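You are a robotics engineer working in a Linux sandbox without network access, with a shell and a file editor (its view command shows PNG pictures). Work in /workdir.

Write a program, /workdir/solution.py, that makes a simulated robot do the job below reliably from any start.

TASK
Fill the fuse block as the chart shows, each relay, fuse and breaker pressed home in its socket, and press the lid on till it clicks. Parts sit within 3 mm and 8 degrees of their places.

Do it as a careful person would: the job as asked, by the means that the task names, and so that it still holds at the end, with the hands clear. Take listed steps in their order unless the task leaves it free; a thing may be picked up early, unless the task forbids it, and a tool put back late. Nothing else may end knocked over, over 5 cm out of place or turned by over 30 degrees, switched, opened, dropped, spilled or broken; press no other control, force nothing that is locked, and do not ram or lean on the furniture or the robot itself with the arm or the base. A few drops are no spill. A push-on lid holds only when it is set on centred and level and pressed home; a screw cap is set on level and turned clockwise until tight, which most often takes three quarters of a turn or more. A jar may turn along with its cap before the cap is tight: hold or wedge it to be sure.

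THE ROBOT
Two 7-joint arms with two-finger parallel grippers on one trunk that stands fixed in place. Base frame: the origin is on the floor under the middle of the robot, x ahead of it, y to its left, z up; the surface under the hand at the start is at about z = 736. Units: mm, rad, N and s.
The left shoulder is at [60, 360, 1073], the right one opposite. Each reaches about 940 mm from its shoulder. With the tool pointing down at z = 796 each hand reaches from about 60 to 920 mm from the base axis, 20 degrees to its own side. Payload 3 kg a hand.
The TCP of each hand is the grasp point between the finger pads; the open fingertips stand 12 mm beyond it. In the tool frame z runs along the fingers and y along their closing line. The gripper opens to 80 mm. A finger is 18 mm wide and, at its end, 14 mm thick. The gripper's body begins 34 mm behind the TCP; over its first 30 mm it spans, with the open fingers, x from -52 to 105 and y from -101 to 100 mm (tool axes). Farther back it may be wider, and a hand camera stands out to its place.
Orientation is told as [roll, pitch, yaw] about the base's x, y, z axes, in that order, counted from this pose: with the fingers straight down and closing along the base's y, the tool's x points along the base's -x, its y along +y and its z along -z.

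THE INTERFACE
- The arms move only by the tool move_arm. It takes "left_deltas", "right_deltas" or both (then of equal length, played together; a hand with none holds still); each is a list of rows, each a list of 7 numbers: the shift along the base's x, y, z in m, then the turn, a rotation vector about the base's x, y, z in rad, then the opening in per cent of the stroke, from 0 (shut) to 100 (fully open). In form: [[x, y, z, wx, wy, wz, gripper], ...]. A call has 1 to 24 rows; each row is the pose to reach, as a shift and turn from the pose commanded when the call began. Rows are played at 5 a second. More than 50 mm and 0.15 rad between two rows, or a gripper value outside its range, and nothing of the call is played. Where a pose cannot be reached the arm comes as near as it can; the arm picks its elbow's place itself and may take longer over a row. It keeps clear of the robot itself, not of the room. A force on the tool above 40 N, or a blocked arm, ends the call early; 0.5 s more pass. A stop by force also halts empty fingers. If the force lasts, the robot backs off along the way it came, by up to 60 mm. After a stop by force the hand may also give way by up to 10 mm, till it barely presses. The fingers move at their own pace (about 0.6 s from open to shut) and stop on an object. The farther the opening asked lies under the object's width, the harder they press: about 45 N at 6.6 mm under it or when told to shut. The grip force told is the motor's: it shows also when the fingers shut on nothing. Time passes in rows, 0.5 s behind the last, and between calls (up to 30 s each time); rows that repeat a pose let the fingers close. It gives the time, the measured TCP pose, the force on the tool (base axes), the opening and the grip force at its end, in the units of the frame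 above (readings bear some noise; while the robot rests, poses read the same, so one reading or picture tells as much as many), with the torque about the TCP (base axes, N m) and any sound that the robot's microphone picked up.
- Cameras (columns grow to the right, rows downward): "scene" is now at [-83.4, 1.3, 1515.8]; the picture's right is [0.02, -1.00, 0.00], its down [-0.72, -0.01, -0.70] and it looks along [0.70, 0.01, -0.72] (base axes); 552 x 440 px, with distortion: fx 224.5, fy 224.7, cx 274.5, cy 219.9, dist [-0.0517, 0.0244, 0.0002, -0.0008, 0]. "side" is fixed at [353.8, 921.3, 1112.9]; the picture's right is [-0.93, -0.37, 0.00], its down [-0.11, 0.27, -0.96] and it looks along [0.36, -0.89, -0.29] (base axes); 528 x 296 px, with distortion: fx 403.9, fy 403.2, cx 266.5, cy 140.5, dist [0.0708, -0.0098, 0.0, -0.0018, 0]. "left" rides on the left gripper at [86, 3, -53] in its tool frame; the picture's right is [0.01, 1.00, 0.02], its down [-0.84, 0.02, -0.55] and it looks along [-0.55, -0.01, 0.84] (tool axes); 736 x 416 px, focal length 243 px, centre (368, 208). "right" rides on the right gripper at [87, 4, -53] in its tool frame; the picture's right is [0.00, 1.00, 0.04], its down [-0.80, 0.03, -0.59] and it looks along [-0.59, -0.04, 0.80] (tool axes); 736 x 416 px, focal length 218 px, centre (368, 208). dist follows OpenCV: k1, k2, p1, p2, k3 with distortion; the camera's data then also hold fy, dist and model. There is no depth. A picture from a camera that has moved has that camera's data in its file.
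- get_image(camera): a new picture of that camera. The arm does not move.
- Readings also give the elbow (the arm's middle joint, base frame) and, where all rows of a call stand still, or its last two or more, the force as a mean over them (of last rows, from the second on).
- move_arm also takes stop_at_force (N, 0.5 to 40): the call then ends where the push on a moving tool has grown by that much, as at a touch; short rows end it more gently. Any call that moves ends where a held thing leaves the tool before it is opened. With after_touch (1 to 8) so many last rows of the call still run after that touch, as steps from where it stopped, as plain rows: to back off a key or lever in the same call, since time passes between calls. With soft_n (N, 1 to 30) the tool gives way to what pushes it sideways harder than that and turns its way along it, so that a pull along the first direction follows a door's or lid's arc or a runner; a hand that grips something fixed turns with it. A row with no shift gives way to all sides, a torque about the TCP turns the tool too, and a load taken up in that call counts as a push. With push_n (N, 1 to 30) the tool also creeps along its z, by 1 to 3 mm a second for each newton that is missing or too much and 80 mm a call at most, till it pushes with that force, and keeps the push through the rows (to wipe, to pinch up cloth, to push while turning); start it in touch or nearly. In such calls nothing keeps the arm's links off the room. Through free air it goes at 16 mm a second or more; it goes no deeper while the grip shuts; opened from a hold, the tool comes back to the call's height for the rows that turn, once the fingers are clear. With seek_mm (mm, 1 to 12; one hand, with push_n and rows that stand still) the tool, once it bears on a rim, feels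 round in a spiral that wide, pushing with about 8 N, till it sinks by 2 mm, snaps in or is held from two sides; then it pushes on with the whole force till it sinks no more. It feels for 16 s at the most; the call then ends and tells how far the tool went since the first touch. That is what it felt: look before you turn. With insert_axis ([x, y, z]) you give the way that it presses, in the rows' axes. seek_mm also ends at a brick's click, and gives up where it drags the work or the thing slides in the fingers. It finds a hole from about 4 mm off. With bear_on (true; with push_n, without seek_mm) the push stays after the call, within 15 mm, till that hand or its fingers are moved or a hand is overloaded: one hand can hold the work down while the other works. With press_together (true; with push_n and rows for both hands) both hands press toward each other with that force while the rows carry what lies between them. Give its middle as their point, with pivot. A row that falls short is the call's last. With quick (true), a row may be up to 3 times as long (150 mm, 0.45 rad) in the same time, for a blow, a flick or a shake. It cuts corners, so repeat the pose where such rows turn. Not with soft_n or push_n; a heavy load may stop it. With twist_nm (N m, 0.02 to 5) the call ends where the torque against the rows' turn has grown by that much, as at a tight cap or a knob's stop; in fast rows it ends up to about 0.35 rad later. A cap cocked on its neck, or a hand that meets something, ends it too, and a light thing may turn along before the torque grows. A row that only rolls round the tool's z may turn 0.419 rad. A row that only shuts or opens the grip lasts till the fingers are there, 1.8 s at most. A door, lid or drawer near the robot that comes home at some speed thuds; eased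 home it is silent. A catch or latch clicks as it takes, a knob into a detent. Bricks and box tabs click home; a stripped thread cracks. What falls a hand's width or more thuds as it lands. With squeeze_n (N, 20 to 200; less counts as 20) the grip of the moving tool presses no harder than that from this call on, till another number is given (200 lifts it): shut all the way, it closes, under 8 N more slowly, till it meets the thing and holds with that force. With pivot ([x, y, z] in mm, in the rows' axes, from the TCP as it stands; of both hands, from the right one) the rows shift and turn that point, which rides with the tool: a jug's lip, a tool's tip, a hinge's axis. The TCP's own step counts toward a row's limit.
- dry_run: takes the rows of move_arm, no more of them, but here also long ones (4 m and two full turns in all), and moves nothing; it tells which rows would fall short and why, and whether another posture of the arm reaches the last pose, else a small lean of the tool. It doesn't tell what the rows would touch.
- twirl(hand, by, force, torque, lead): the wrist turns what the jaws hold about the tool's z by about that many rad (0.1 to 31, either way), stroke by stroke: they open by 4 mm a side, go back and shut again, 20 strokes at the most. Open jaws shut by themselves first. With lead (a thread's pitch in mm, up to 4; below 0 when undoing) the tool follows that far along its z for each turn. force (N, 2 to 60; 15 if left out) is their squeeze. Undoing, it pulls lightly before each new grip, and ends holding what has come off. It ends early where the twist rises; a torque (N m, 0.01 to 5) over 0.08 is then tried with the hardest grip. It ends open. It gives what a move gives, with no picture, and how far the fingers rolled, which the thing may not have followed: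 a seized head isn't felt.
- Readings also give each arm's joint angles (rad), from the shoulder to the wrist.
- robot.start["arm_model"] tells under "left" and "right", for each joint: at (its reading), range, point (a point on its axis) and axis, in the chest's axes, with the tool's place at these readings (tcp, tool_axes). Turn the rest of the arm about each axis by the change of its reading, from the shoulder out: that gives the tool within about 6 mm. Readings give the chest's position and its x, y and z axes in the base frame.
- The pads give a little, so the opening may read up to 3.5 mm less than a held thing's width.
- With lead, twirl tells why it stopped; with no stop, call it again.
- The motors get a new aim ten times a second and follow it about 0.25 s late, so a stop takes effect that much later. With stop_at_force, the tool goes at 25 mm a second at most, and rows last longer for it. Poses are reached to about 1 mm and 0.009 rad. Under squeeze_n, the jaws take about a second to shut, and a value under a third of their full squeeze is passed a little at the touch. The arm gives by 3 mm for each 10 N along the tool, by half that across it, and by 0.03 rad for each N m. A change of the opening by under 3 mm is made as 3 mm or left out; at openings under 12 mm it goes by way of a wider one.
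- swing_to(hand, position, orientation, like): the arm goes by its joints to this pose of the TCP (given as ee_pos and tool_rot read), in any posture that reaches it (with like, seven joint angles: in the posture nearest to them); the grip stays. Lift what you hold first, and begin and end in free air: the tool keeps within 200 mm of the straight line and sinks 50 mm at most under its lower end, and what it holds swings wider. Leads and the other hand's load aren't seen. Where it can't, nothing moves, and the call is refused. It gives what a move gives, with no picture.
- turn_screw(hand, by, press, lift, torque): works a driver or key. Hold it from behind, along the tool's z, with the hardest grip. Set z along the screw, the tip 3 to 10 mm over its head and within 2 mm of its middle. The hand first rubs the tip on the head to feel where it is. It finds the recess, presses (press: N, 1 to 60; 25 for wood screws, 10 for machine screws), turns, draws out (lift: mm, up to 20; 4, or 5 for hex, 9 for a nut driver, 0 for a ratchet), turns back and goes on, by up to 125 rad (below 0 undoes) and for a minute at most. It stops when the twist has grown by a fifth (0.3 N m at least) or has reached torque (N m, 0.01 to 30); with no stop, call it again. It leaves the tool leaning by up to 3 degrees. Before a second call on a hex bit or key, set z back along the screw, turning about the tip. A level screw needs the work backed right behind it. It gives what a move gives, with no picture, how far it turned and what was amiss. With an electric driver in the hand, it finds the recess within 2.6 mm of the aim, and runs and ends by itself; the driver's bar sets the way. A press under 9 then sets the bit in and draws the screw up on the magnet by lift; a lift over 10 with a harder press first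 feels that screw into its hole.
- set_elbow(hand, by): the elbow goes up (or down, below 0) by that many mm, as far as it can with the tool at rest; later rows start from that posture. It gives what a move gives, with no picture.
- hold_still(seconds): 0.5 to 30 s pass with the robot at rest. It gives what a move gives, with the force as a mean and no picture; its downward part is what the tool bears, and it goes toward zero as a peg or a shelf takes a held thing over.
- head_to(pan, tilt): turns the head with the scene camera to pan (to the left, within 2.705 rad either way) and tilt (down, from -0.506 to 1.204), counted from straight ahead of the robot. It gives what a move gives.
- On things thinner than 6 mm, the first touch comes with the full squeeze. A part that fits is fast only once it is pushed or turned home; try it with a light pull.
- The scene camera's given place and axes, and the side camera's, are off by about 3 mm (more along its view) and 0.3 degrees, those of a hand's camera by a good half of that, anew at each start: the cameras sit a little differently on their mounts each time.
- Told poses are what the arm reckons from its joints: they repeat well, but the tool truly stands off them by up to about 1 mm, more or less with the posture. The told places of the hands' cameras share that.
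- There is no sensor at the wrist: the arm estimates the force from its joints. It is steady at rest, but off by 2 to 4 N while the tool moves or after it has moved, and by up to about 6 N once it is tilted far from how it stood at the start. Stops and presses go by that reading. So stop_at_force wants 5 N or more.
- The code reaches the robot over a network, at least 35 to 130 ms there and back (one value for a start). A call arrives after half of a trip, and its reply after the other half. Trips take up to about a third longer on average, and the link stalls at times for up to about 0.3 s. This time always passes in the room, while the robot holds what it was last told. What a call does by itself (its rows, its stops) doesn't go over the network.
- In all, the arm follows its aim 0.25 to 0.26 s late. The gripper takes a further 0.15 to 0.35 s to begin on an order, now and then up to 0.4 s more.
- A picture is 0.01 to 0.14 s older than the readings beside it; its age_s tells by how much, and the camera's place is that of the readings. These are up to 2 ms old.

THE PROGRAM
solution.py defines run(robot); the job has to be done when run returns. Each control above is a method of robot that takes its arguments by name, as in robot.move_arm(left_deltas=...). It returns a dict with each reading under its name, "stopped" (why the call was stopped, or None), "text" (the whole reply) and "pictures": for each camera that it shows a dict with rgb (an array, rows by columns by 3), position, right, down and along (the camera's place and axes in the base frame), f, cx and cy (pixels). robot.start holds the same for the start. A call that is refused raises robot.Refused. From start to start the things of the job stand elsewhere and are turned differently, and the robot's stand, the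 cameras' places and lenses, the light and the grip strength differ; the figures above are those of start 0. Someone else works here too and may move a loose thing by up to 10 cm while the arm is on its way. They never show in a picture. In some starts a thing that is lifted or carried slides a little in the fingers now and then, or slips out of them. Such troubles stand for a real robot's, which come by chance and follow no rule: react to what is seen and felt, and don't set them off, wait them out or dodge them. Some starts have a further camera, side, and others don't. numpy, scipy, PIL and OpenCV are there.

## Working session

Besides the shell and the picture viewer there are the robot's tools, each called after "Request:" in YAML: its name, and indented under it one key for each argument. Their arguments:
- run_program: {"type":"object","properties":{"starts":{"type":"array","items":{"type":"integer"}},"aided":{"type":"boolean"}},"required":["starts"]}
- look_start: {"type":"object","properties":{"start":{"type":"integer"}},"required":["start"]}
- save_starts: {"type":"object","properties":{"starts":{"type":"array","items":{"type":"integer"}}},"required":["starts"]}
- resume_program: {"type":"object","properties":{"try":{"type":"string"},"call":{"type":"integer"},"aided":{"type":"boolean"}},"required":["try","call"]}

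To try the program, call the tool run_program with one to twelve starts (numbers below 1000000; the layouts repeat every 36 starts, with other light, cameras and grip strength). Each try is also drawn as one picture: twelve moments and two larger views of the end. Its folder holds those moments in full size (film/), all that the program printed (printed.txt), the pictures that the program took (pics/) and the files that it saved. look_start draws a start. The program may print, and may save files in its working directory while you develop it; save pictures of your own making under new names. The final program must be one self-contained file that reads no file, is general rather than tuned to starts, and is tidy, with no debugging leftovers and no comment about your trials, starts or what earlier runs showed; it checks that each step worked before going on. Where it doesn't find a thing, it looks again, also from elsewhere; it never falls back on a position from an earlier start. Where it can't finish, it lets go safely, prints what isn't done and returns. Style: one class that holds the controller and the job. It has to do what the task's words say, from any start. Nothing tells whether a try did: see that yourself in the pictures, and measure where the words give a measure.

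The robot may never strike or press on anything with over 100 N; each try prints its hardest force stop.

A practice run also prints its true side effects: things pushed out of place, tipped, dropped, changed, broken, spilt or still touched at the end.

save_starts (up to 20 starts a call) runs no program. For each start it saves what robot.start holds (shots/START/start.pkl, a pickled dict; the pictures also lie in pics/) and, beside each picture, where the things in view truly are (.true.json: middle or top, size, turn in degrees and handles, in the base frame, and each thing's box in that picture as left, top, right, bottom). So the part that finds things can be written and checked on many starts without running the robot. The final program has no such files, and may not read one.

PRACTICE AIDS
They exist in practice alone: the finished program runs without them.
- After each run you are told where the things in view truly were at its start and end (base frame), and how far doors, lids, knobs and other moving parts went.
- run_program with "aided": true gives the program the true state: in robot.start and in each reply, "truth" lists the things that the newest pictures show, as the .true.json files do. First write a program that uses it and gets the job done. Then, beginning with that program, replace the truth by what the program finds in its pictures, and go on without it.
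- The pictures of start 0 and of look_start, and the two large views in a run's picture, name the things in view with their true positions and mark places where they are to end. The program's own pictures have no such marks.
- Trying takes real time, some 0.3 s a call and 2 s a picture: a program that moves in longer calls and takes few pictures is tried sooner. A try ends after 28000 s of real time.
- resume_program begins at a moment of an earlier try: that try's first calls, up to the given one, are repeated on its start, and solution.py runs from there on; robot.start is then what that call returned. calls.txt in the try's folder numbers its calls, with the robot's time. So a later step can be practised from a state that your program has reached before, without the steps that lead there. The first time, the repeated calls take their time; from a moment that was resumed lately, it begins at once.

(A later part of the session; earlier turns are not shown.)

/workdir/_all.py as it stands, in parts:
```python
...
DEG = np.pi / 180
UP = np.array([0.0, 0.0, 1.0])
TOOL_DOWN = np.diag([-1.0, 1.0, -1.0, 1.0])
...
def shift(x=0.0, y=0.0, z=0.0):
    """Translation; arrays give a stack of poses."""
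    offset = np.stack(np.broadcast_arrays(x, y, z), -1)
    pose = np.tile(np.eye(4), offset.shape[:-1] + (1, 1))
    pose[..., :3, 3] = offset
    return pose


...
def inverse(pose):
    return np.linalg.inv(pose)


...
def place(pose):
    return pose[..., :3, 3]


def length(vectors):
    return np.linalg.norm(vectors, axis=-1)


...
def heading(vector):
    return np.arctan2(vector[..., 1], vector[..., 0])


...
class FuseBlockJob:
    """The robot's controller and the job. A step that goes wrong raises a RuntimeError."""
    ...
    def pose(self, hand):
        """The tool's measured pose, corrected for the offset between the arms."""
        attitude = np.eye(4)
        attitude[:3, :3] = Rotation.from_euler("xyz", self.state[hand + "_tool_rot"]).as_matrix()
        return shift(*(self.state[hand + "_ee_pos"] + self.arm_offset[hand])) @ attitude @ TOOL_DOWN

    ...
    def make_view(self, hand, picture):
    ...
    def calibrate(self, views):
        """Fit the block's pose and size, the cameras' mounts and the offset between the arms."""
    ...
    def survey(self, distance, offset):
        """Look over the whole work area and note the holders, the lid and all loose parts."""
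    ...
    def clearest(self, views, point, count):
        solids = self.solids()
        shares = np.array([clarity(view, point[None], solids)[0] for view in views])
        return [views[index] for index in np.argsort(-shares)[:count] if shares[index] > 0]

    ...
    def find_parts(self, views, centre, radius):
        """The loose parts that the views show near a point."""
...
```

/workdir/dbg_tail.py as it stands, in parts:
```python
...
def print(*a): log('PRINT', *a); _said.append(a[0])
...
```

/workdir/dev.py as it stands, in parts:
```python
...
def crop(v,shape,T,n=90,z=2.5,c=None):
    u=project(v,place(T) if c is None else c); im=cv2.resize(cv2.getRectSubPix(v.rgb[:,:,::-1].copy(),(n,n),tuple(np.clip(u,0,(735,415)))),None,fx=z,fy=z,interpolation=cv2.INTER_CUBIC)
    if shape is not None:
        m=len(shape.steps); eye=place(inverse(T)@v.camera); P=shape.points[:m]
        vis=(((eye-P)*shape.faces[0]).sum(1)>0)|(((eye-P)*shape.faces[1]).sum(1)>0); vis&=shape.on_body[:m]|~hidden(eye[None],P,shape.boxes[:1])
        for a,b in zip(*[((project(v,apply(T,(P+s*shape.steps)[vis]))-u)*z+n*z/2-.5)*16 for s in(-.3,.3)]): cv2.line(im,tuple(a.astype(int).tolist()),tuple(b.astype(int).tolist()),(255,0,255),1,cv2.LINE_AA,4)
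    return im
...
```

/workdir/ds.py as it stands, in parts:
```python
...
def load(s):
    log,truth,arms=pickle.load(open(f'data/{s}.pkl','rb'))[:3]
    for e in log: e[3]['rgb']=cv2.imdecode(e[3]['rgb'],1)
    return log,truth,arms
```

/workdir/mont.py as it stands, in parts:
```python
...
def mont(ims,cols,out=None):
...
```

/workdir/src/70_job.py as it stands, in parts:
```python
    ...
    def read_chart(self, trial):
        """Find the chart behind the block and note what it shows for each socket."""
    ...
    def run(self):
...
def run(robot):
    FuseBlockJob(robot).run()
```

View /workdir/runs/033_start988/film.png

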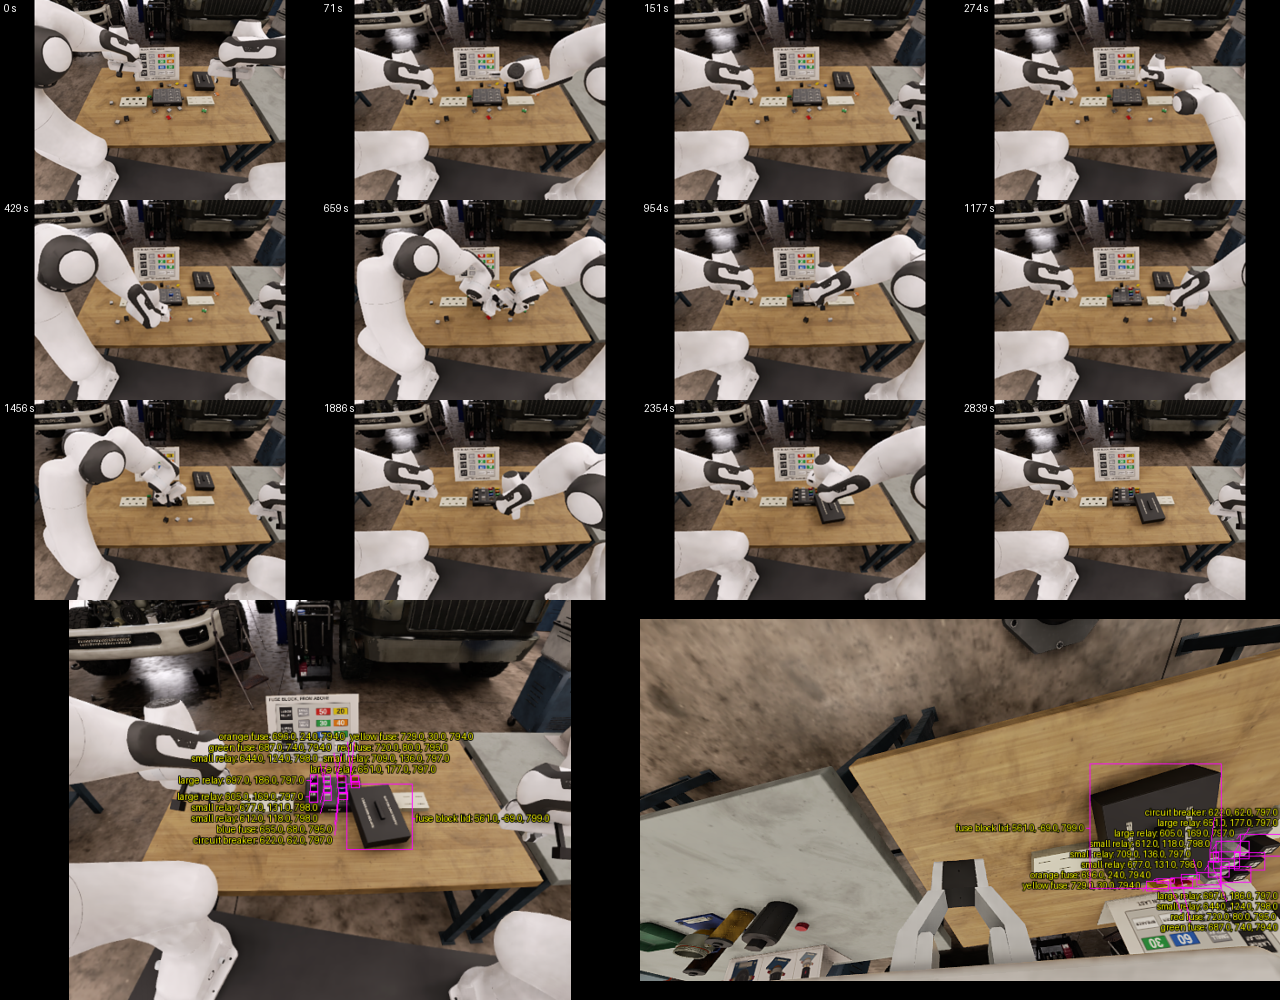

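View /workdir/runs/033_start1173/film.png

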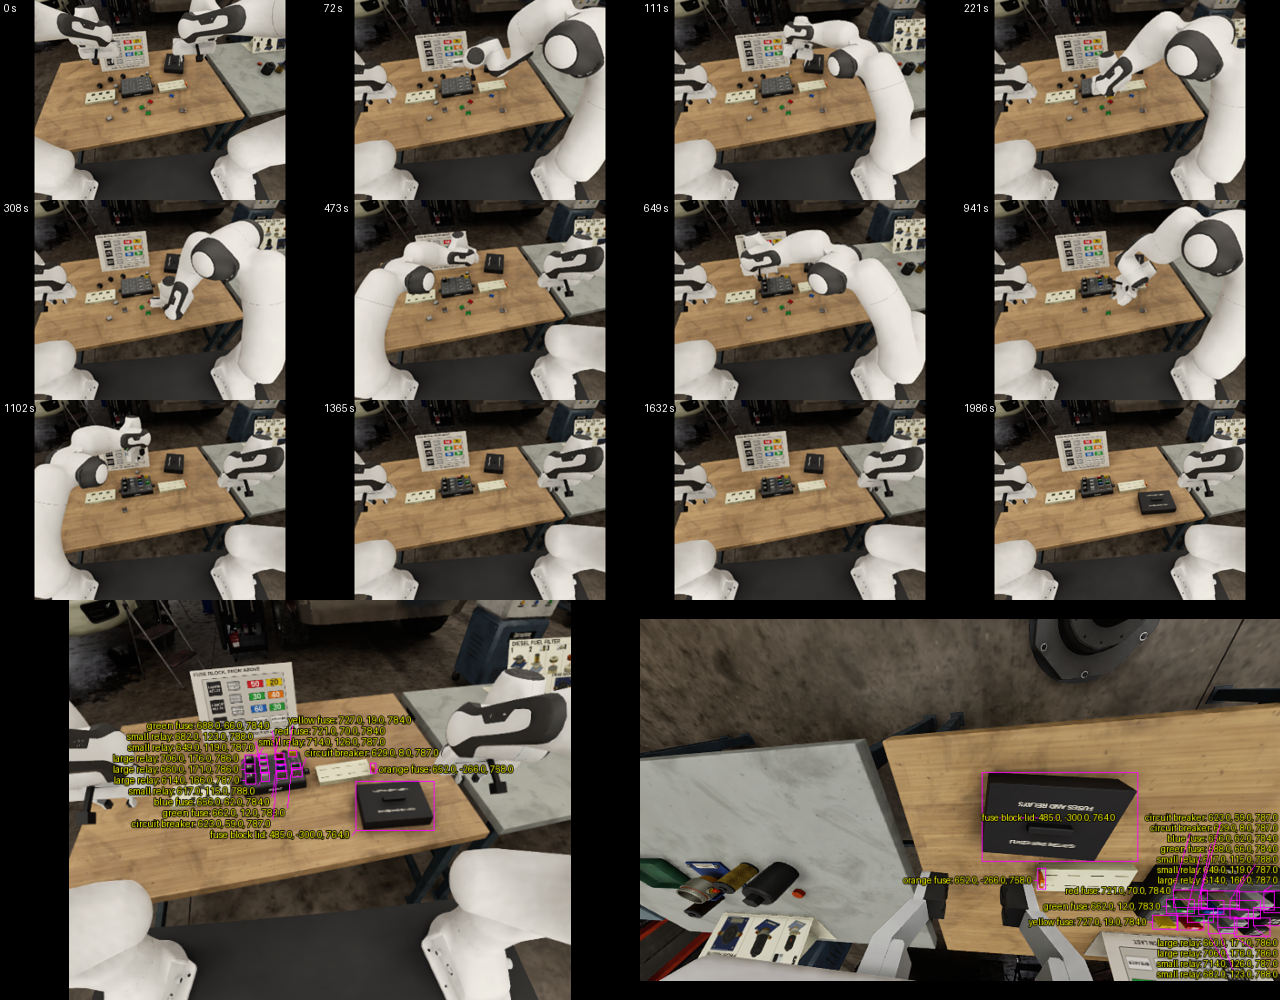

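```bash
cd /workdir; mkdir -p old/src6 && cp src/*.py old/src6/; cp solution.py old/solution_032.py; ls runs/033_start1173/pics | wc -l; ls runs/033_start1173/pics | tail -4; ls runs/033_start988/pics | wc -l; ls runs/033_start988/pics | tail -3; cat runs/033_start988/pics/$(ls runs/033_start988/pics | grep json | tail -1); echo; cat dbg_tail.py; cat dev.py rep.py
```

```text
464
996_left.json
996_left.png
998_left.json
998_left.png
604
981_right.png
983_right.json
983_right.png
{"position": [792.3, -162.5, 884.1], "right": [-0.89, -0.4533, 0.0486], "down": [-0.3515, 0.7503, 0.56], "along": [-0.2904, 0.4813, -0.8271], "f": 211.0, "cx": 368.0, "cy": 208.0, "age_s": 0.034}


# ---- DEV ONLY
import time, pickle, traceback, base64, zlib, copy
np.set_printoptions(precision=1, suppress=True, linewidth=200)
_LOG = open('log.txt', 'w')
def log(*a): _print(*a, file=_LOG, flush=True)
class _Rec:
    def __init__(s, r, n=0):
        s.r = r; s.n = n; s.start = r.start; s.Refused = r.Refused; s.truth = r.start.get('truth', []); s.f = open('calls.pkl', 'wb')
    def __getattr__(s, name):
        def call(**k):
            s.n += 1
            try: out = getattr(s.r, name)(**k)
            except s.r.Refused as e:
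                log(f'      #{s.n} {name} REFUSED {str(e)[:300]}'); raise
            if name == 'get_image':
                s.truth = out.get('truth', [])
                for p in out['pictures'].values(): p['n'] = s.n
            slim = {a: b for a, b in out.items() if a != 'pictures'}
            slim['pictures'] = {c: {a: b for a, b in p.items() if a != 'rgb'} for c, p in (out.get('pictures') or {}).items()}
            pickle.dump((s.n, name, k, slim), s.f); s.f.flush()
            odd = {a: b for a, b in out.items() if b and not a.startswith(('left_', 'right_', 'chest', 'head')) and a not in ('t', 'text', 'pictures', 'truth') and 'joints allow' not in a and not a.startswith(('stops so', 'stopped in'))}
            h = 'left' if 'left_deltas' in k else 'right'
            if k.get('stop_at_force') in (TOUCH, LIGHT_PUSH): log(f'      #{s.n} push {h} {k["stop_at_force"]} -> {"snap" in str(out.get("heard"))}', np.array(out[h + '_ee_pos']))
            elif 'snap' in str(out.get('heard')): log(f'      #{s.n} snap at', s.force)
            elif odd: log(f'      #{s.n} {name}', str({a[-24:]: str(b).split(';')[0][-70:] for a, b in odd.items()})[:400])
            s.force = out.get(h + '_wrist_force')
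            return out
        return call
def _brief(x):
    if isinstance(x, np.ndarray): return str(place(x)) if x.shape == (4, 4) else str(x) if x.size < 8 else f'[{len(x)}]'
    if isinstance(x, Record):
        d = vars(x); o = []
        if 'shape' in d: o.append(getattr(x.shape, 'name', 'shape'))
        if 'pose' in d: o += [str(place(x.pose)), 'ax' + str(np.round(x.pose[:3, 2], 2).tolist())]
        if 'goal' in d: o += [x.hand, str(place(x.goal)), 'z' + str(np.round(x.goal[:3, 2], 2).tolist())]
        if 'slide' in d: o.append('slide' + str(place(x.slide)))
        if 'tint' in d: o.append(f'hue {heading(x.tint) / DEG:.0f}/{length(x.tint):.2f}')
        o += [f'{k}={d[k]:.2f}' if isinstance(d[k], (float, np.floating)) else f'{k}={d[k]}' for k in ('score', 'purpose', 'width', 'play', 'n') if k in d]
        return '<' + ' '.join(o) + '>'
    if isinstance(x, list): return '[' + ', '.join(map(_brief, x[:3])) + (f' +{len(x) - 3}' if len(x) > 3 else '') + ']'
    if isinstance(x, (float, np.floating)): return f'{x:.2f}'
    return str(x)[:60] if not isinstance(x, dict) else '{}'
def _true(j, shape, pose):
    c = place(pose @ shift(z=0 if shape.name == 'lid' else -shape.travel / 2))
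    T = [t for t in j.robot.truth if 'centre' in t]
    if not T: return ''
    t = min(T, key=lambda t: length(c - t['centre'])); return f"~{t['name']} d={c - t['centre']} tilt {t.get('tilt')}"
def _crop(v, shape, T):
    n = int(min(400, 3.4 * v.focal * length(shape.half) / length(place(T) - place(v.camera)) + 30)); z = 240 / n
    u = np.clip(project(v, place(T)), 0, (735, 415)); im = cv2.resize(cv2.getRectSubPix(v.rgb[:, :, ::-1].copy(), (n, n), tuple(u)), (240, 240), interpolation=cv2.INTER_CUBIC)
    m = len(shape.steps); eye = place(inverse(T) @ v.camera); P = shape.points[:m]
    vis = (((eye - P) * shape.faces[0]).sum(1) > 0) | (((eye - P) * shape.faces[1]).sum(1) > 0); vis &= shape.on_body[:m] | ~hidden(eye[None], P, shape.boxes[:1])
    for a, b in zip(*[np.clip(((project(v, apply(T, (P + s * shape.steps)[vis])) - u) * z + 119.5) * 16, -1e6, 1e6) for s in (-.25, .25)]):
        cv2.line(im, tuple(a.astype(int).tolist()), tuple(b.astype(int).tolist()), (255, 0, 255), 1, cv2.LINE_AA, 4)
    cv2.putText(im, str(getattr(v, 'n', 0)), (3, 14), 0, .5, (0, 255, 255)); return im
def _save(j, tag, views, shape, T):
    cv2.imwrite(f'o{j.robot.n:04d}_{tag}.jpg', np.hstack([_crop(v, shape, T) for v in views]))
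_depth = [0]
def _wrap(name):
    f = getattr(FuseBlockJob, name)
    def g(j, *a, **k):
        if name in ('attempt',) or name in SNAP:
            pickle.dump((j.robot.n, name, [x for x in a if not callable(x)], {x: y for x, y in vars(j).items() if x not in ('robot', 'first_views', 'state', '_views')}), open(f's{j.robot.n:04d}.pkl', 'wb'))
        pre = f"{j.state['t']:6.0f} #{j.robot.n} " + ' ' * _depth[0]
        if name in OPEN: log(pre + name, *map(_brief, [x for x in a if not callable(x)]))
        if name == 'enter':
            v = j.picture(a[0]); h = j.held[a[0]]; log('         in hand', _brief(h), _true(j, h.shape, j.pose(a[0]) @ h.pose))
        _depth[0] += 1; t = time.process_time()
        try: r = f(j, *a, **k)
        except RuntimeError as e:
            log(pre + name, 'RAISED', e); raise
        finally: _depth[0] -= 1
        if name not in OPEN or r is not None: log(pre + name, *([] if name in OPEN else map(_brief, a)), '->', _brief(r), place(j.pose(a[0])) if name == 'bear_down' else j.opening(a[0]) if name == 'take' else '', f'({time.process_time() - t:.1f}s)')
        if name == 'inspect' and r: log('        ', _true(j, r[0].shape, r[0].pose)); _save(j, 'i', j._views[-2:], r[0].shape, r[0].pose)
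        if name == 'inspect_lid': q = j.lids[0]; log('        ', _brief(q), _true(j, q.shape, q.pose)); _save(j, 'l', j._views[-2:], q.shape, q.pose)
        
        if name == 'measure_grip' and j.held[a[0]]:
            h = j.held[a[0]]; log('         in hand', _brief(h), _true(j, h.shape, j.pose(a[0]) @ h.pose)); _save(j, 'g', a[1], h.shape, j.pose(a[0]) @ h.pose)
        if name == 'survey':
            for p in j.lids + j.parts: log('         ', _brief(p))
        if name == 'calibrate': log('         ground', place(j.ground), heading(j.ground[:, 0]) / DEG, j.scale, j.arm_offset, j.neutral)
        if name == 'read_chart': log('         ', [(s.shape.name[0], round(heading(s.tint) / DEG), round(float(length(s.tint)), 2)) for s in j.sockets[7:]])
        return r
    setattr(FuseBlockJob, name, g)
OPEN = ('pick', 'hand_over', 'press_home', 'lay_down', 'slide', 'survey', 'attempt', 'find_block', 'advance', 'enter')
SNAP = ('survey',)
for _n in OPEN + ('calibrate', 'read_chart', 'find_holder', 'find_lid', 'inspect', 'inspect_lid', 'take', 'bear_down', 'tamp'):
    if hasattr(FuseBlockJob, _n): _wrap(_n)
_mv = FuseBlockJob.make_view
def _make_view(j, hand, picture):
    v = _mv(j, hand, picture); v.n = picture.get('n', 0); j._views = getattr(j, '_views', [])[-1:] + [v]; return v
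FuseBlockJob.make_view = _make_view
_print = print
_said = []
def print(*a): log('PRINT', *a); _said.append(a[0])
def run(robot):
    try:
        if RESUME:
            n, name, args, d = pickle.loads(zlib.decompress(base64.b64decode(RESUME)))
            j = FuseBlockJob.__new__(FuseBlockJob); vars(j).update(d); j.robot = _Rec(robot, n); j.state = robot.start
            if 'left_ee_pos' not in j.state: j.state = j.robot.hold_still(seconds=0.5)
            exec(THEN, globals(), dict(j=j, args=args))
        else:
            j = FuseBlockJob(_Rec(robot)); j.run()
        log('END', j.state['t']); _print(len(_said) - 1, 'setbacks;', *_said[-1:])
    except Exception:
        log(traceback.format_exc()); _print(len(_said), traceback.format_exc()[-100:])
import os; os.environ['OMP_NUM_THREADS']=os.environ['OPENBLAS_NUM_THREADS']='1'
import pickle,time,sys,ds,glob
_s=''.join(open(f).read() for f in sorted(glob.glob('src/*.py')))
if not os.path.exists('_all.py') or open('_all.py').read()!=_s: open('_all.py','w').write(_s)
from _all import *
from mont import mont
np.set_printoptions(precision=2,suppress=True,linewidth=200); cv2.setNumThreads(1)
def setup(s):
    log,truth,_=ds.load(s); log=[e for e in log if e[1]!='scene']
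    class R: start=pickle.load(open(f'shots/{s}/start.pkl','rb'))
    j=FuseBlockJob(R); V=[]
    for e in log: j.state=e[2]; V.append(j.make_view(e[1],e[3])); V[-1].tag=e[0]
    j.calibrate([v for v in V if v.tag=='cal'])
    for v in V: j.correct(v); develop(v,j.neutral[v.hand])
    return j,V,truth
def kind(t): return [n for n in('lid','chart',*PARTS) if n in t['name']][0]
def crop(v,shape,T,n=90,z=2.5,c=None):
    u=project(v,place(T) if c is None else c); im=cv2.resize(cv2.getRectSubPix(v.rgb[:,:,::-1].copy(),(n,n),tuple(np.clip(u,0,(735,415)))),None,fx=z,fy=z,interpolation=cv2.INTER_CUBIC)
    if shape is not None:
        m=len(shape.steps); eye=place(inverse(T)@v.camera); P=shape.points[:m]
        vis=(((eye-P)*shape.faces[0]).sum(1)>0)|(((eye-P)*shape.faces[1]).sum(1)>0); vis&=shape.on_body[:m]|~hidden(eye[None],P,shape.boxes[:1])
        for a,b in zip(*[((project(v,apply(T,(P+s*shape.steps)[vis]))-u)*z+n*z/2-.5)*16 for s in(-.3,.3)]): cv2.line(im,tuple(a.astype(int).tolist()),tuple(b.astype(int).tolist()),(255,0,255),1,cv2.LINE_AA,4)
    return im
import cl
class Rob:
    class Refused(Exception): pass
def snap(run,n,upto=None):
    d=sorted(glob.glob(f'runs/{run}*'))[0]; n,name,args,D=pickle.load(open(f'{d}/s{n:04d}.pkl','rb'))
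    j=FuseBlockJob.__new__(FuseBlockJob); vars(j).update(D); j.robot=Rob; j.C=cl.calls(run); j.P=cl.pics(run); at(j,upto or n); return j,args
def at(j,n):
    while j.C[n][1]=='get_image': n-=1
    j.state=j.C[n][3]
def view(j,n):
    at(j,n); h=j.C[n][2]['camera']; p=dict(j.C[n][3]['pictures'][h]); p['rgb']=cv2.imread(j.P[n])[:,:,::-1].copy(); v=j.make_view(h,p); v.n=n; return v
def rep(f,a,b):
    f='src/'+[n for n in __import__('os').listdir('src') if n.startswith(f)][0]; s=open(f).read(); assert s.count(a)==1,(s.count(a),a); open(f,'w').write(s.replace(a,b))
def cut(f,a,b,new):
    f='src/'+[n for n in __import__('os').listdir('src') if n.startswith(f)][0]; s=open(f).read(); assert s.count(a)==1,(s.count(a),a); i=s.index(a); j=s.index(b,i+1) if b else len(s); open(f,'w').write(s[:i]+new+s[j:])
```

Request:
save_starts:
  starts: [988,1173]

```text
shots/988: start.pkl, pics/000_scene.true.json, pics/000_right.true.json, pics/000_left.true.json, pics/000_side.true.json
shots/1173: start.pkl, pics/000_scene.true.json, pics/000_right.true.json, pics/000_left.true.json, pics/000_side.true.json
```

```bash
cd /workdir && ls shots | sort -n | tr '\n' ' '; echo; ls runs/033_start1173/pics | sort -n | grep png | head -50 | tr '\n' ' '; cat mont.py cl.py; cat smoke.py; cat sab_tail.py
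```

```text
0 1 2 3 4 5 6 7 8 9 10 11 12 13 14 15 16 17 18 19 20 21 22 23 24 25 26 27 28 29 30 31 32 33 34 35 36 72 988 1001 1173 500023 
000_left.png 000_right.png 000_scene.png 000_side.png 005_left.png 007_left.png 010_left.png 012_left.png 015_left.png 017_left.png 019_left.png 021_left.png 024_left.png 026_left.png 030_right.png 032_right.png 034_right.png 036_right.png 039_right.png 041_right.png 043_right.png 046_right.png 048_right.png 050_right.png 053_right.png 057_left.png 060_left.png 062_left.png 064_left.png 067_left.png 069_left.png 074_right.png 076_right.png 078_right.png 081_right.png 083_right.png 086_right.png 088_right.png 098_right.png 100_right.png 117_right.png 120_right.png 156_left.png 158_left.png 176_right.png 178_right.png 214_left.png 216_left.png 233_right.png 235_right.png import cv2,numpy as np,sys
def mont(ims,cols,out=None):
    h=max(i.shape[0] for i in ims); w=max(i.shape[1] for i in ims)
    rows=(len(ims)+cols-1)//cols
    M=np.zeros((rows*h,cols*w,3),np.uint8)
    for k,i in enumerate(ims):
        if i.ndim==2: i=cv2.cvtColor(i,cv2.COLOR_GRAY2BGR)
        M[k//cols*h:k//cols*h+i.shape[0],k%cols*w:k%cols*w+i.shape[1]]=i
    if out: cv2.imwrite(out,M)
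    return M
import pickle,glob,sys
def calls(run):
    f=open(sorted(glob.glob(f'runs/{run}*'))[0]+'/calls.pkl','rb'); o={}
    while True:
        try: c=pickle.load(f); o[c[0]]=c
        except EOFError: return o
if __name__=='__main__':
    C=calls(sys.argv[1]); h=sys.argv[4] if len(sys.argv)>4 else None
    for n in range(int(sys.argv[2]),int(sys.argv[3])+1):
        _,name,k,r=C[n]; hand=h or k.get('hand') or k.get('camera') or ('left' if 'left_deltas' in k else 'right')
        if name=='get_image': print(n,name,k); continue
        print(n,name,hand,{a:b for a,b in k.items() if not a.endswith('deltas') and a not in('hand','position','orientation','like')},r['t'],r[hand+'_ee_pos'],r[hand+'_tool_rot'],'F',r[hand+'_wrist_force'],'o',r[hand+'_opening'],{a[-40:]:str(b)[-160:] for a,b in r.items() if b and not a.startswith(('left_','right_','chest','head')) and a not in('t','text','pictures','truth') and 'joints allow' not in a})
def pics(run):
    d=sorted(glob.glob(f'runs/{run}*'))[0]; C=calls(run)
    fs=sorted([f for f in glob.glob(d+'/pics/*.png') if not f.split('/')[-1].startswith('000_')],key=lambda f:int(f.split('/')[-1].split('_')[0]))
    ns=[n for n in C if C[n][1]=='get_image']
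    return dict(zip(ns,fs[len(fs)-len(ns):]))
# kinematic fake robot with recorded pictures: only catches Python errors
import os; os.environ['OMP_NUM_THREADS']=os.environ['OPENBLAS_NUM_THREADS']='1'
import cl,pickle,cv2,sys,inspect,numpy as np
from scipy.spatial.transform import Rotation as Ro
run=sys.argv[1] if len(sys.argv)>1 else '020_start6'; lim=int(sys.argv[2]) if len(sys.argv)>2 else 220
C=cl.calls(run); P={n:os.path.abspath(f) for n,f in cl.pics(run).items()}; rng=np.random.default_rng(1)
class R:
    class Refused(Exception): pass
    start=pickle.load(open(f'shots/{run.split("start")[1]}/start.pkl','rb')); n=0; st=dict(start)
    def __getattr__(s,name):
        def f(**k):
            s.n+=1
            if s.n>lim+20: print('smoke ended'); sys.exit()
            if s.n>=lim and name=='get_image': raise R.Refused('limit')
            r=s.st={**s.st,'stopped':None,'heard':None,'pictures':{}}; fr={x.function:x.frame for x in inspect.stack(0)}
            if name=='swing_to': h=k['hand']; r[h+'_ee_pos'],r[h+'_tool_rot'],r[h+'_joint angles']=k['position'],k['orientation'],k['like']
            if name=='move_arm':
                h='left' if 'left_deltas' in k else 'right'; d=np.array(k[h+'_deltas'][-1])
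                if k.get('stop_at_force') in(6,18): d[:3]*=.2 if 'enter' in fr else .8; r['stopped']='force'
                r[h+'_ee_pos']=(r[h+'_ee_pos']+1000*d[:3]).tolist(); r[h+'_tool_rot']=(Ro.from_rotvec(d[3:6])*Ro.from_euler('xyz',r[h+'_tool_rot'])).as_euler('xyz').tolist()
                if 'take' in fr: r[h+'_opening']=fr['take'].f_locals['width']
                elif d[6] or 'carry' in fr and rng.random()<.05: r[h+'_opening']=d[6]*.8
                if 'bear_down' in fr and rng.random()<.04: r['heard']='snap'
            if name=='get_image':
                h=k['camera']; n=min([n for n in P if C[n][2]['camera']==h],key=lambda n:np.linalg.norm(np.subtract(C[n-1][3][h+'_ee_pos'],r[h+'_ee_pos']))+.02*abs(n-s.n)+80*(Ro.from_euler('xyz',C[n-1][3][h+'_tool_rot']).inv()*Ro.from_euler('xyz',r[h+'_tool_rot'])).magnitude())
                r={'pictures':{h:{**C[n][3]['pictures'][h],'rgb':cv2.imread(P[n])[:,:,::-1].copy()}}}
            return r
        return f
sys.path.insert(0,'/workdir'); os.makedirs('/tmp/smoke',exist_ok=True); os.chdir('/tmp/smoke'); import solution; solution.run(R())
_enter = FuseBlockJob.enter
_rng = np.random.default_rng(); _count = [0]
def _drop(j, hand, socket, goal):
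    filled = [s for s in j.sockets if s.filled]
    if len(filled) >= 8 and socket.shape.name not in ("lid", "breaker") and _count[0] < 2 and _rng.random() < 0.5:
        _count[0] += 1
        to = place(filled[_rng.integers(len(filled))].pose) - place(socket.pose) + _rng.uniform(-22, 22, 3)
        j.move(hand, shift(*to[:2]) @ j.pose(hand))
        log('DROP', socket.shape.name, place(j.pose(hand)))
        j.move(hand, opening=j.opening(hand) + 8); j.move(hand, opening=0); j.check_grip(hand)
    return _enter(j, hand, socket, goal)
FuseBlockJob.enter = _drop
SURVEYS = SURVEYS[:4]; MOST_STEPS = 80
```

```bash
cd /workdir && cat > fin.py <<'E'
# replay helpers for runs of the final build (pictures + json only)
from dev import *
import json
class Fin:
    def __init__(s,run):
        s.d=glob.glob(f'runs/{run}')[0]; s.F=sorted([f for f in glob.glob(s.d+'/pics/*.png') if '/000_' not in f],key=lambda f:int(f.split('/')[-1].split('_')[0]))
        class R: start=pickle.load(open(f'shots/{run.split("start")[1]}/start.pkl','rb')); Refused=KeyError
        j=s.j=FuseBlockJob(R); j.state=dict(j.state); s.i=0
        j.park=j.go=lambda *a,**k:None; j.picture=lambda h:s.next(); j.look=lambda *a,**k:s.next()
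        V=[s.view(i) for i in range(1,20,2)]; j.calibrate(V); j.spare_views=V; s.i=20; j.read_chart(0)
    def next(s): s.i+=1; return s.view(s.i-1)
    def view(s,i):
        j=s.j; f=s.F[i]; h=f[:-4].split('_')[-1]; p=json.load(open(f[:-4]+'.json')); p['rgb']=cv2.imread(f)[:,:,::-1].copy()
        T=shift(*p['position']); T[:3,:3]=np.transpose([p['right'],p['down'],p['along']]); T=T@inverse(j.mount[h])
        j.state[h+'_ee_pos']=place(T); j.state[h+'_tool_rot']=Rotation.from_matrix((T@TOOL_DOWN)[:3,:3]).as_euler('xyz')
        v=j.make_view(h,p); v.n=int(f.split('/')[-1].split('_')[0]); return v
def br(p): return f'{getattr(p.shape,"name","")} {place(p.pose).round(1)} ax {p.pose[:3,2].round(2)} s={p.score:.2f}'+(f' hue {heading(p.tint)/DEG:.0f}' if hasattr(p,'tint') else '')
E
cat > t43.py <<'E'
from fin import *
f=Fin('033_start1173'); j=f.j; j.survey(250,0)
print(place(j.ground),j.scale,[place(h) for h in j.surfaces[1:]],[round(heading(s.tint)/DEG) for s in j.sockets[7:]])
for p in j.parts: print(br(p))
print([t for t in json.load(open('shots/1173/pics/000_scene.true.json')) if 'orange' in str(t)] if isinstance(json.load(open('shots/1173/pics/000_scene.true.json')),list) else json.load(open('shots/1173/pics/000_scene.true.json')).keys())
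c=np.array([652,-266,758.]); V=[f.view(i) for i in range(22,32)]; V=j.clearest(V,c+5*UP,3)
near=[(i,length(np.array(json.load(open(x[:-4]+'.json'))['position'])-c)) for i,x in enumerate(f.F)]; print([(i,round(d)) for i,d in near if d<200])
V+=[f.view(i) for i,d in sorted(near,key=lambda a:a[1])[:3]]
mont([crop(v,None,None,n=80,z=4,c=c) for v in V],3,'v/a.png')
E
python t43.py
```

```text
[668.78  93.   734.33] 1.056144512561425 [array([602.14, 342.27, 743.84]), array([ 659.64, -164.76,  743.84])] [2, 127, -139, 45, 52, 26, 128, 34]
fuse [ 569.1 -149.2  738.3] ax [-0.91  0.41  0.05] s=0.81 hue -138
fuse [531.7  -0.2 738.3] ax [ 0.78 -0.63  0.05] s=0.80 hue 3
fuse [490.1  59.8 738.3] ax [0.84 0.54 0.05] s=0.75 hue 128
small relay [823.3  11.  742. ] ax [-0.93  0.36  0.  ] s=0.73 hue 59
fuse [438.8  18.  738.3] ax [-1.    0.06  0.05] s=0.69 hue 128
small relay [420.5 256.7 742. ] ax [ 0.45 -0.89  0.  ] s=0.67 hue 47
small relay [540.2 229.  742. ] ax [ 0.68 -0.74  0.  ] s=0.66 hue 41
breaker [ 439.8 -197.5  739.9] ax [ 0.11  0.99 -0.02] s=0.63 hue 65
small relay [699.6 248.1 742. ] ax [0.27 0.96 0.  ] s=0.62 hue 48
large relay [707.1 366.9 748.9] ax [-0.9   0.45  0.  ] s=0.58 hue 25
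large relay [770.2 294.9 748.9] ax [ 0.89 -0.46  0.  ] s=0.56 hue 26
fuse [781.3  -3.7 738.3] ax [ 1.   -0.06  0.05] s=0.53 hue 52
large relay [795.3 202.  748.9] ax [-0.84  0.54 -0.  ] s=0.53 hue 25
breaker [474.3 166.1 739.9] ax [-0.95 -0.31 -0.02] s=0.46 hue 20
large relay [713.5  70.8 793.1] ax [-0.13 -0.08  0.99] s=0.34 hue 27
dict_keys(['time_s', 'things'])
[(60, 196), (170, 148), (171, 151), (204, 171), (205, 173), (208, 186), (209, 187), (218, 175), (224, 157), (225, 157)]
```

View /workdir/v/a.png

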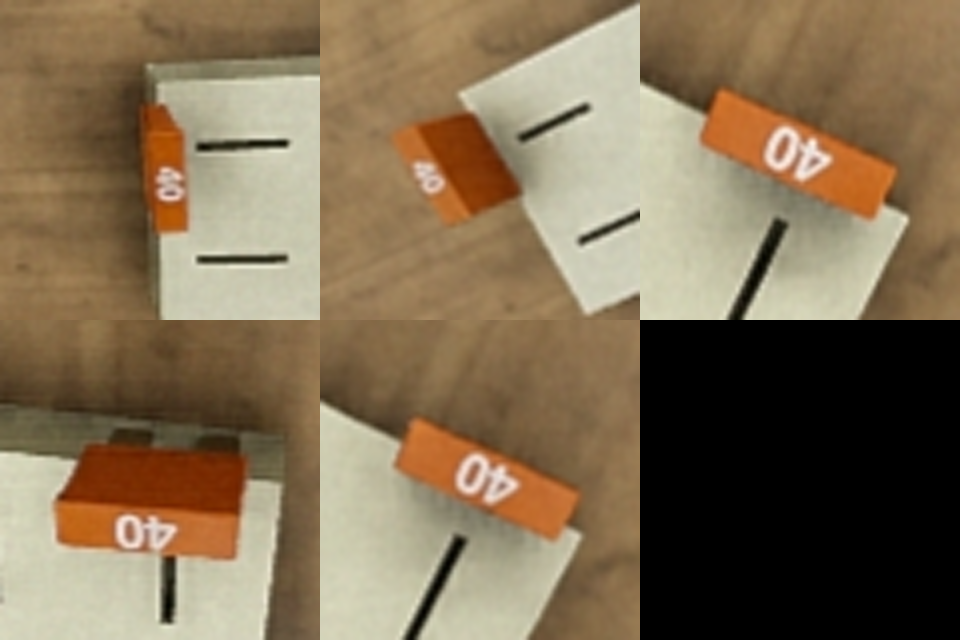

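Request:
save_starts:
  starts: [100,101,102,103,104,105,106,107,108,109,110,111,112,113,114,115,116,117,118,119]

```text
shots/100: start.pkl, pics/000_scene.true.json, pics/000_right.true.json, pics/000_left.true.json, pics/000_side.true.json
shots/101: start.pkl, pics/000_scene.true.json, pics/000_right.true.json, pics/000_left.true.json, pics/000_side.true.json
shots/102: start.pkl, pics/000_scene.true.json, pics/000_right.true.json, pics/000_left.true.json, pics/000_side.true.json
shots/103: start.pkl, pics/000_scene.true.json, pics/000_right.true.json, pics/000_left.true.json, pics/000_side.true.json
shots/104: start.pkl, pics/000_scene.true.json, pics/000_right.true.json, pics/000_left.true.json, pics/000_side.true.json
shots/105: start.pkl, pics/000_scene.true.json, pics/000_right.true.json, pics/000_left.true.json, pics/000_side.true.json
shots/106: start.pkl, pics/000_scene.true.json, pics/000_right.true.json, pics/000_left.true.json, pics/000_side.true.json
shots/107: start.pkl, pics/000_scene.true.json, pics/000_right.true.json, pics/000_left.true.json, pics/000_side.true.json
shots/108: start.pkl, pics/000_scene.true.json, pics/000_right.true.json, pics/000_left.true.json, pics/000_side.true.json
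shots/109: start.pkl, pics/000_scene.true.json, pics/000_right.true.json, pics/000_left.true.json, pics/000_side.true.json
shots/110: start.pkl, pics/000_scene.true.json, pics/000_right.true.json, pics/000_left.true.json, pics/000_side.true.json
shots/111: start.pkl, pics/000_scene.true.json, pics/000_right.true.json, pics/000_left.true.json, pics/000_side.true.json
shots/112: start.pkl, pics/000_scene.true.json, pics/000_right.true.json, pics/000_left.true.json, pics/000_side.true.json
shots/113: start.pkl, pics/000_scene.true.json, pics/000_right.true.json, pics/000_left.true.json, pics/000_side.true.json
shots/114: start.pkl, pics/000_scene.true.json, pics/000_right.true.json, pics/000_left.true.json, pics/000_side.true.json
shots/115: start.pkl, pics/000_scene.true.json, pics/000_right.true.json, pics/000_left.true.json, pics/000_side.true.json
shots/116: start.pkl, pics/000_scene.true.json, pics/000_right.true.json, pics/000_left.true.json, pics/000_side.true.json
shots/117: start.pkl, pics/000_scene.true.json, pics/000_right.true.json, pics/000_left.true.json, pics/000_side.true.json
shots/118: start.pkl, pics/000_scene.true.json, pics/000_right.true.json, pics/000_left.true.json, pics/000_side.true.json
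shots/119: start.pkl, pics/000_scene.true.json, pics/000_right.true.json, pics/000_left.true.json, pics/000_side.true.json
```

Request:
save_starts:
  starts: [120,121,122,123,124,125,126,127,128,129,130,131,132,133,134,135,136,137,138,139]

```text
shots/120: start.pkl, pics/000_scene.true.json, pics/000_right.true.json, pics/000_left.true.json, pics/000_side.true.json
shots/121: start.pkl, pics/000_scene.true.json, pics/000_right.true.json, pics/000_left.true.json, pics/000_side.true.json
shots/122: start.pkl, pics/000_scene.true.json, pics/000_right.true.json, pics/000_left.true.json, pics/000_side.true.json
shots/123: start.pkl, pics/000_scene.true.json, pics/000_right.true.json, pics/000_left.true.json, pics/000_side.true.json
shots/124: start.pkl, pics/000_scene.true.json, pics/000_right.true.json, pics/000_left.true.json, pics/000_side.true.json
shots/125: start.pkl, pics/000_scene.true.json, pics/000_right.true.json, pics/000_left.true.json, pics/000_side.true.json
shots/126: start.pkl, pics/000_scene.true.json, pics/000_right.true.json, pics/000_left.true.json, pics/000_side.true.json
shots/127: start.pkl, pics/000_scene.true.json, pics/000_right.true.json, pics/000_left.true.json, pics/000_side.true.json
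shots/128: start.pkl, pics/000_scene.true.json, pics/000_right.true.json, pics/000_left.true.json, pics/000_side.true.json
shots/129: start.pkl, pics/000_scene.true.json, pics/000_right.true.json, pics/000_left.true.json, pics/000_side.true.json
shots/130: start.pkl, pics/000_scene.true.json, pics/000_right.true.json, pics/000_left.true.json, pics/000_side.true.json
shots/131: start.pkl, pics/000_scene.true.json, pics/000_right.true.json, pics/000_left.true.json, pics/000_side.true.json
shots/132: start.pkl, pics/000_scene.true.json, pics/000_right.true.json, pics/000_left.true.json, pics/000_side.true.json
shots/133: start.pkl, pics/000_scene.true.json, pics/000_right.true.json, pics/000_left.true.json, pics/000_side.true.json
shots/134: start.pkl, pics/000_scene.true.json, pics/000_right.true.json, pics/000_left.true.json, pics/000_side.true.json
shots/135: start.pkl, pics/000_scene.true.json, pics/000_right.true.json, pics/000_left.true.json, pics/000_side.true.json
shots/136: start.pkl, pics/000_scene.true.json, pics/000_right.true.json, pics/000_left.true.json, pics/000_side.true.json
shots/137: start.pkl, pics/000_scene.true.json, pics/000_right.true.json, pics/000_left.true.json, pics/000_side.true.json
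shots/138: start.pkl, pics/000_scene.true.json, pics/000_right.true.json, pics/000_left.true.json, pics/000_side.true.json
shots/139: start.pkl, pics/000_scene.true.json, pics/000_right.true.json, pics/000_left.true.json, pics/000_side.true.json
```

Request:
save_starts:
  starts: [140,141,142,143,144,145,146,147,148,149,150,151,152,153,154,155,156,157,158,159]

```text
shots/140: start.pkl, pics/000_scene.true.json, pics/000_right.true.json, pics/000_left.true.json, pics/000_side.true.json
shots/141: start.pkl, pics/000_scene.true.json, pics/000_right.true.json, pics/000_left.true.json, pics/000_side.true.json
shots/142: start.pkl, pics/000_scene.true.json, pics/000_right.true.json, pics/000_left.true.json, pics/000_side.true.json
shots/143: start.pkl, pics/000_scene.true.json, pics/000_right.true.json, pics/000_left.true.json, pics/000_side.true.json
shots/144: start.pkl, pics/000_scene.true.json, pics/000_right.true.json, pics/000_left.true.json, pics/000_side.true.json
shots/145: start.pkl, pics/000_scene.true.json, pics/000_right.true.json, pics/000_left.true.json, pics/000_side.true.json
shots/146: start.pkl, pics/000_scene.true.json, pics/000_right.true.json, pics/000_left.true.json, pics/000_side.true.json
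shots/147: start.pkl, pics/000_scene.true.json, pics/000_right.true.json, pics/000_left.true.json, pics/000_side.true.json
shots/148: start.pkl, pics/000_scene.true.json, pics/000_right.true.json, pics/000_left.true.json, pics/000_side.true.json
shots/149: start.pkl, pics/000_scene.true.json, pics/000_right.true.json, pics/000_left.true.json, pics/000_side.true.json
shots/150: start.pkl, pics/000_scene.true.json, pics/000_right.true.json, pics/000_left.true.json, pics/000_side.true.json
shots/151: start.pkl, pics/000_scene.true.json, pics/000_right.true.json, pics/000_left.true.json, pics/000_side.true.json
shots/152: start.pkl, pics/000_scene.true.json, pics/000_right.true.json, pics/000_left.true.json, pics/000_side.true.json
shots/153: start.pkl, pics/000_scene.true.json, pics/000_right.true.json, pics/000_left.true.json, pics/000_side.true.json
shots/154: start.pkl, pics/000_scene.true.json, pics/000_right.true.json, pics/000_left.true.json, pics/000_side.true.json
shots/155: start.pkl, pics/000_scene.true.json, pics/000_right.true.json, pics/000_left.true.json, pics/000_side.true.json
shots/156: start.pkl, pics/000_scene.true.json, pics/000_right.true.json, pics/000_left.true.json, pics/000_side.true.json
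shots/157: start.pkl, pics/000_scene.true.json, pics/000_right.true.json, pics/000_left.true.json, pics/000_side.true.json
shots/158: start.pkl, pics/000_scene.true.json, pics/000_right.true.json, pics/000_left.true.json, pics/000_side.true.json
shots/159: start.pkl, pics/000_scene.true.json, pics/000_right.true.json, pics/000_left.true.json, pics/000_side.true.json
```

Request:
save_starts:
  starts: [160,161,162,163,164,165,166,167,168,169,170,171,172,173,174,175,176,177,178,179]

```text
shots/160: start.pkl, pics/000_scene.true.json, pics/000_right.true.json, pics/000_left.true.json, pics/000_side.true.json
shots/161: start.pkl, pics/000_scene.true.json, pics/000_right.true.json, pics/000_left.true.json, pics/000_side.true.json
shots/162: start.pkl, pics/000_scene.true.json, pics/000_right.true.json, pics/000_left.true.json, pics/000_side.true.json
shots/163: start.pkl, pics/000_scene.true.json, pics/000_right.true.json, pics/000_left.true.json, pics/000_side.true.json
shots/164: start.pkl, pics/000_scene.true.json, pics/000_right.true.json, pics/000_left.true.json, pics/000_side.true.json
shots/165: start.pkl, pics/000_scene.true.json, pics/000_right.true.json, pics/000_left.true.json, pics/000_side.true.json
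shots/166: start.pkl, pics/000_scene.true.json, pics/000_right.true.json, pics/000_left.true.json, pics/000_side.true.json
shots/167: start.pkl, pics/000_scene.true.json, pics/000_right.true.json, pics/000_left.true.json, pics/000_side.true.json
shots/168: start.pkl, pics/000_scene.true.json, pics/000_right.true.json, pics/000_left.true.json, pics/000_side.true.json
shots/169: start.pkl, pics/000_scene.true.json, pics/000_right.true.json, pics/000_left.true.json, pics/000_side.true.json
shots/170: start.pkl, pics/000_scene.true.json, pics/000_right.true.json, pics/000_left.true.json, pics/000_side.true.json
shots/171: start.pkl, pics/000_scene.true.json, pics/000_right.true.json, pics/000_left.true.json, pics/000_side.true.json
shots/172: start.pkl, pics/000_scene.true.json, pics/000_right.true.json, pics/000_left.true.json, pics/000_side.true.json
shots/173: start.pkl, pics/000_scene.true.json, pics/000_right.true.json, pics/000_left.true.json, pics/000_side.true.json
shots/174: start.pkl, pics/000_scene.true.json, pics/000_right.true.json, pics/000_left.true.json, pics/000_side.true.json
shots/175: start.pkl, pics/000_scene.true.json, pics/000_right.true.json, pics/000_left.true.json, pics/000_side.true.json
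shots/176: start.pkl, pics/000_scene.true.json, pics/000_right.true.json, pics/000_left.true.json, pics/000_side.true.json
shots/177: start.pkl, pics/000_scene.true.json, pics/000_right.true.json, pics/000_left.true.json, pics/000_side.true.json
shots/178: start.pkl, pics/000_scene.true.json, pics/000_right.true.json, pics/000_left.true.json, pics/000_side.true.json
shots/179: start.pkl, pics/000_scene.true.json, pics/000_right.true.json, pics/000_left.true.json, pics/000_side.true.json
```

Request:
save_starts:
  starts: [180,181,182,183,184,185,186,187,188,189,190,191,192,193,194,195,196,197,198,199]

```text
shots/180: start.pkl, pics/000_scene.true.json, pics/000_right.true.json, pics/000_left.true.json, pics/000_side.true.json
shots/181: start.pkl, pics/000_scene.true.json, pics/000_right.true.json, pics/000_left.true.json, pics/000_side.true.json
shots/182: start.pkl, pics/000_scene.true.json, pics/000_right.true.json, pics/000_left.true.json, pics/000_side.true.json
shots/183: start.pkl, pics/000_scene.true.json, pics/000_right.true.json, pics/000_left.true.json, pics/000_side.true.json
shots/184: start.pkl, pics/000_scene.true.json, pics/000_right.true.json, pics/000_left.true.json, pics/000_side.true.json
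shots/185: start.pkl, pics/000_scene.true.json, pics/000_right.true.json, pics/000_left.true.json, pics/000_side.true.json
shots/186: start.pkl, pics/000_scene.true.json, pics/000_right.true.json, pics/000_left.true.json, pics/000_side.true.json
shots/187: start.pkl, pics/000_scene.true.json, pics/000_right.true.json, pics/000_left.true.json, pics/000_side.true.json
shots/188: start.pkl, pics/000_scene.true.json, pics/000_right.true.json, pics/000_left.true.json, pics/000_side.true.json
shots/189: start.pkl, pics/000_scene.true.json, pics/000_right.true.json, pics/000_left.true.json, pics/000_side.true.json
shots/190: start.pkl, pics/000_scene.true.json, pics/000_right.true.json, pics/000_left.true.json, pics/000_side.true.json
shots/191: start.pkl, pics/000_scene.true.json, pics/000_right.true.json, pics/000_left.true.json, pics/000_side.true.json
shots/192: start.pkl, pics/000_scene.true.json, pics/000_right.true.json, pics/000_left.true.json, pics/000_side.true.json
shots/193: start.pkl, pics/000_scene.true.json, pics/000_right.true.json, pics/000_left.true.json, pics/000_side.true.json
shots/194: start.pkl, pics/000_scene.true.json, pics/000_right.true.json, pics/000_left.true.json, pics/000_side.true.json
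shots/195: start.pkl, pics/000_scene.true.json, pics/000_right.true.json, pics/000_left.true.json, pics/000_side.true.json
shots/196: start.pkl, pics/000_scene.true.json, pics/000_right.true.json, pics/000_left.true.json, pics/000_side.true.json
shots/197: start.pkl, pics/000_scene.true.json, pics/000_right.true.json, pics/000_left.true.json, pics/000_side.true.json
shots/198: start.pkl, pics/000_scene.true.json, pics/000_right.true.json, pics/000_left.true.json, pics/000_side.true.json
shots/199: start.pkl, pics/000_scene.true.json, pics/000_right.true.json, pics/000_left.true.json, pics/000_side.true.json
```

```bash
cd /workdir && python - <<'E'
import json
T=json.load(open('shots/1173/pics/000_scene.true.json'))['things']
print([t for t in T if 'orange' in t['name'] or 'lid' in t['name']]); print([t['name'] for t in T][14:])
E
cat > t44.py <<'E'
from fin import *
f=Fin('033_start1173'); j=f.j; j.survey(250,0); j.parts=[]
pickle.dump({k:v for k,v in vars(j).items() if not callable(v)},open('data/j1173.pkl','wb'))
I=j.identify
def idf(spot,v,s):
    r=I(spot,v,s); print('  spot',spot,s,[br(p) for p in sorted(r,key=lambda p:-p.score)[:2]]); return r
j.identify=idf
for a in (170,224): print(a,[br(p) for p in j.find_parts([f.view(a),f.view(a+1)],np.array([652,-270,745.]),50)])
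E
python t44.py
```

```text
[{'name': 'orange fuse', 'centre': [652.0, -266.0, 758.0], 'size': [31.0, 9.0, 36.0], 'yaw': 9.0, 'tilt': 1, 'foot_top_z': [740.0, 776.0], 'box': [331, 179, 337, 190]}, {'name': 'fuse block lid', 'centre': [917.0, -223.0, 764.0], 'size': [218.0, 155.0, 59.0], 'yaw': -13.0, 'tilt': 0, 'foot_top_z': [734.0, 793.0], 'box': [284, 117, 329, 163]}]
['circuit breaker', 'fuse block lid']
  spot [ 653.04 -271.15  734.33] False ['fuse [ 651.6 -266.2  764.4] ax [-0.01 -0.04  1.  ] s=0.55', 'fuse [ 652.1 -265.9  759.1] ax [0. 0. 1.] s=0.36']
  spot [ 667.94 -269.44  734.33] False ['fuse [ 651.5 -266.4  764.7] ax [-0.   -0.03  1.  ] s=0.55', 'fuse [ 652.1 -265.9  759.1] ax [0. 0. 1.] s=0.36']
  spot [ 649.31 -259.54  753.34] True ['fuse [ 651.5 -266.3  764.7] ax [0. 0. 1.] s=0.63', 'breaker [ 641.5 -242.8  758.9] ax [ 0.15 -0.99 -0.02] s=0.28']
  spot [ 664.21 -257.84  753.34] True ['fuse [ 651.4 -266.3  764.7] ax [0. 0. 1.] s=0.63', 'small relay [ 658.1 -241.8  761.1] ax [ 0.13 -0.99  0.  ] s=0.30']
170 []
  spot [ 644.1  -272.17  734.33] False ['fuse [ 651.5 -266.9  765.2] ax [-0.01 -0.04  1.  ] s=0.54', 'fuse [ 651.4 -265.8  759.1] ax [0. 0. 1.] s=0.38']
  spot [ 649.31 -259.54  753.34] True ['fuse [ 651.4 -266.4  764.7] ax [0. 0. 1.] s=0.61', 'small relay [ 639.3 -249.9  765.2] ax [ 0.26 -0.97  0.  ] s=0.28']
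  spot [ 664.21 -257.84  753.34] True ['fuse [ 651.4 -266.3  764.7] ax [0. 0. 1.] s=0.61', 'small relay [ 681.  -250.4  761.1] ax [-0.99 -0.1   0.  ] s=0.34']
224 []
```

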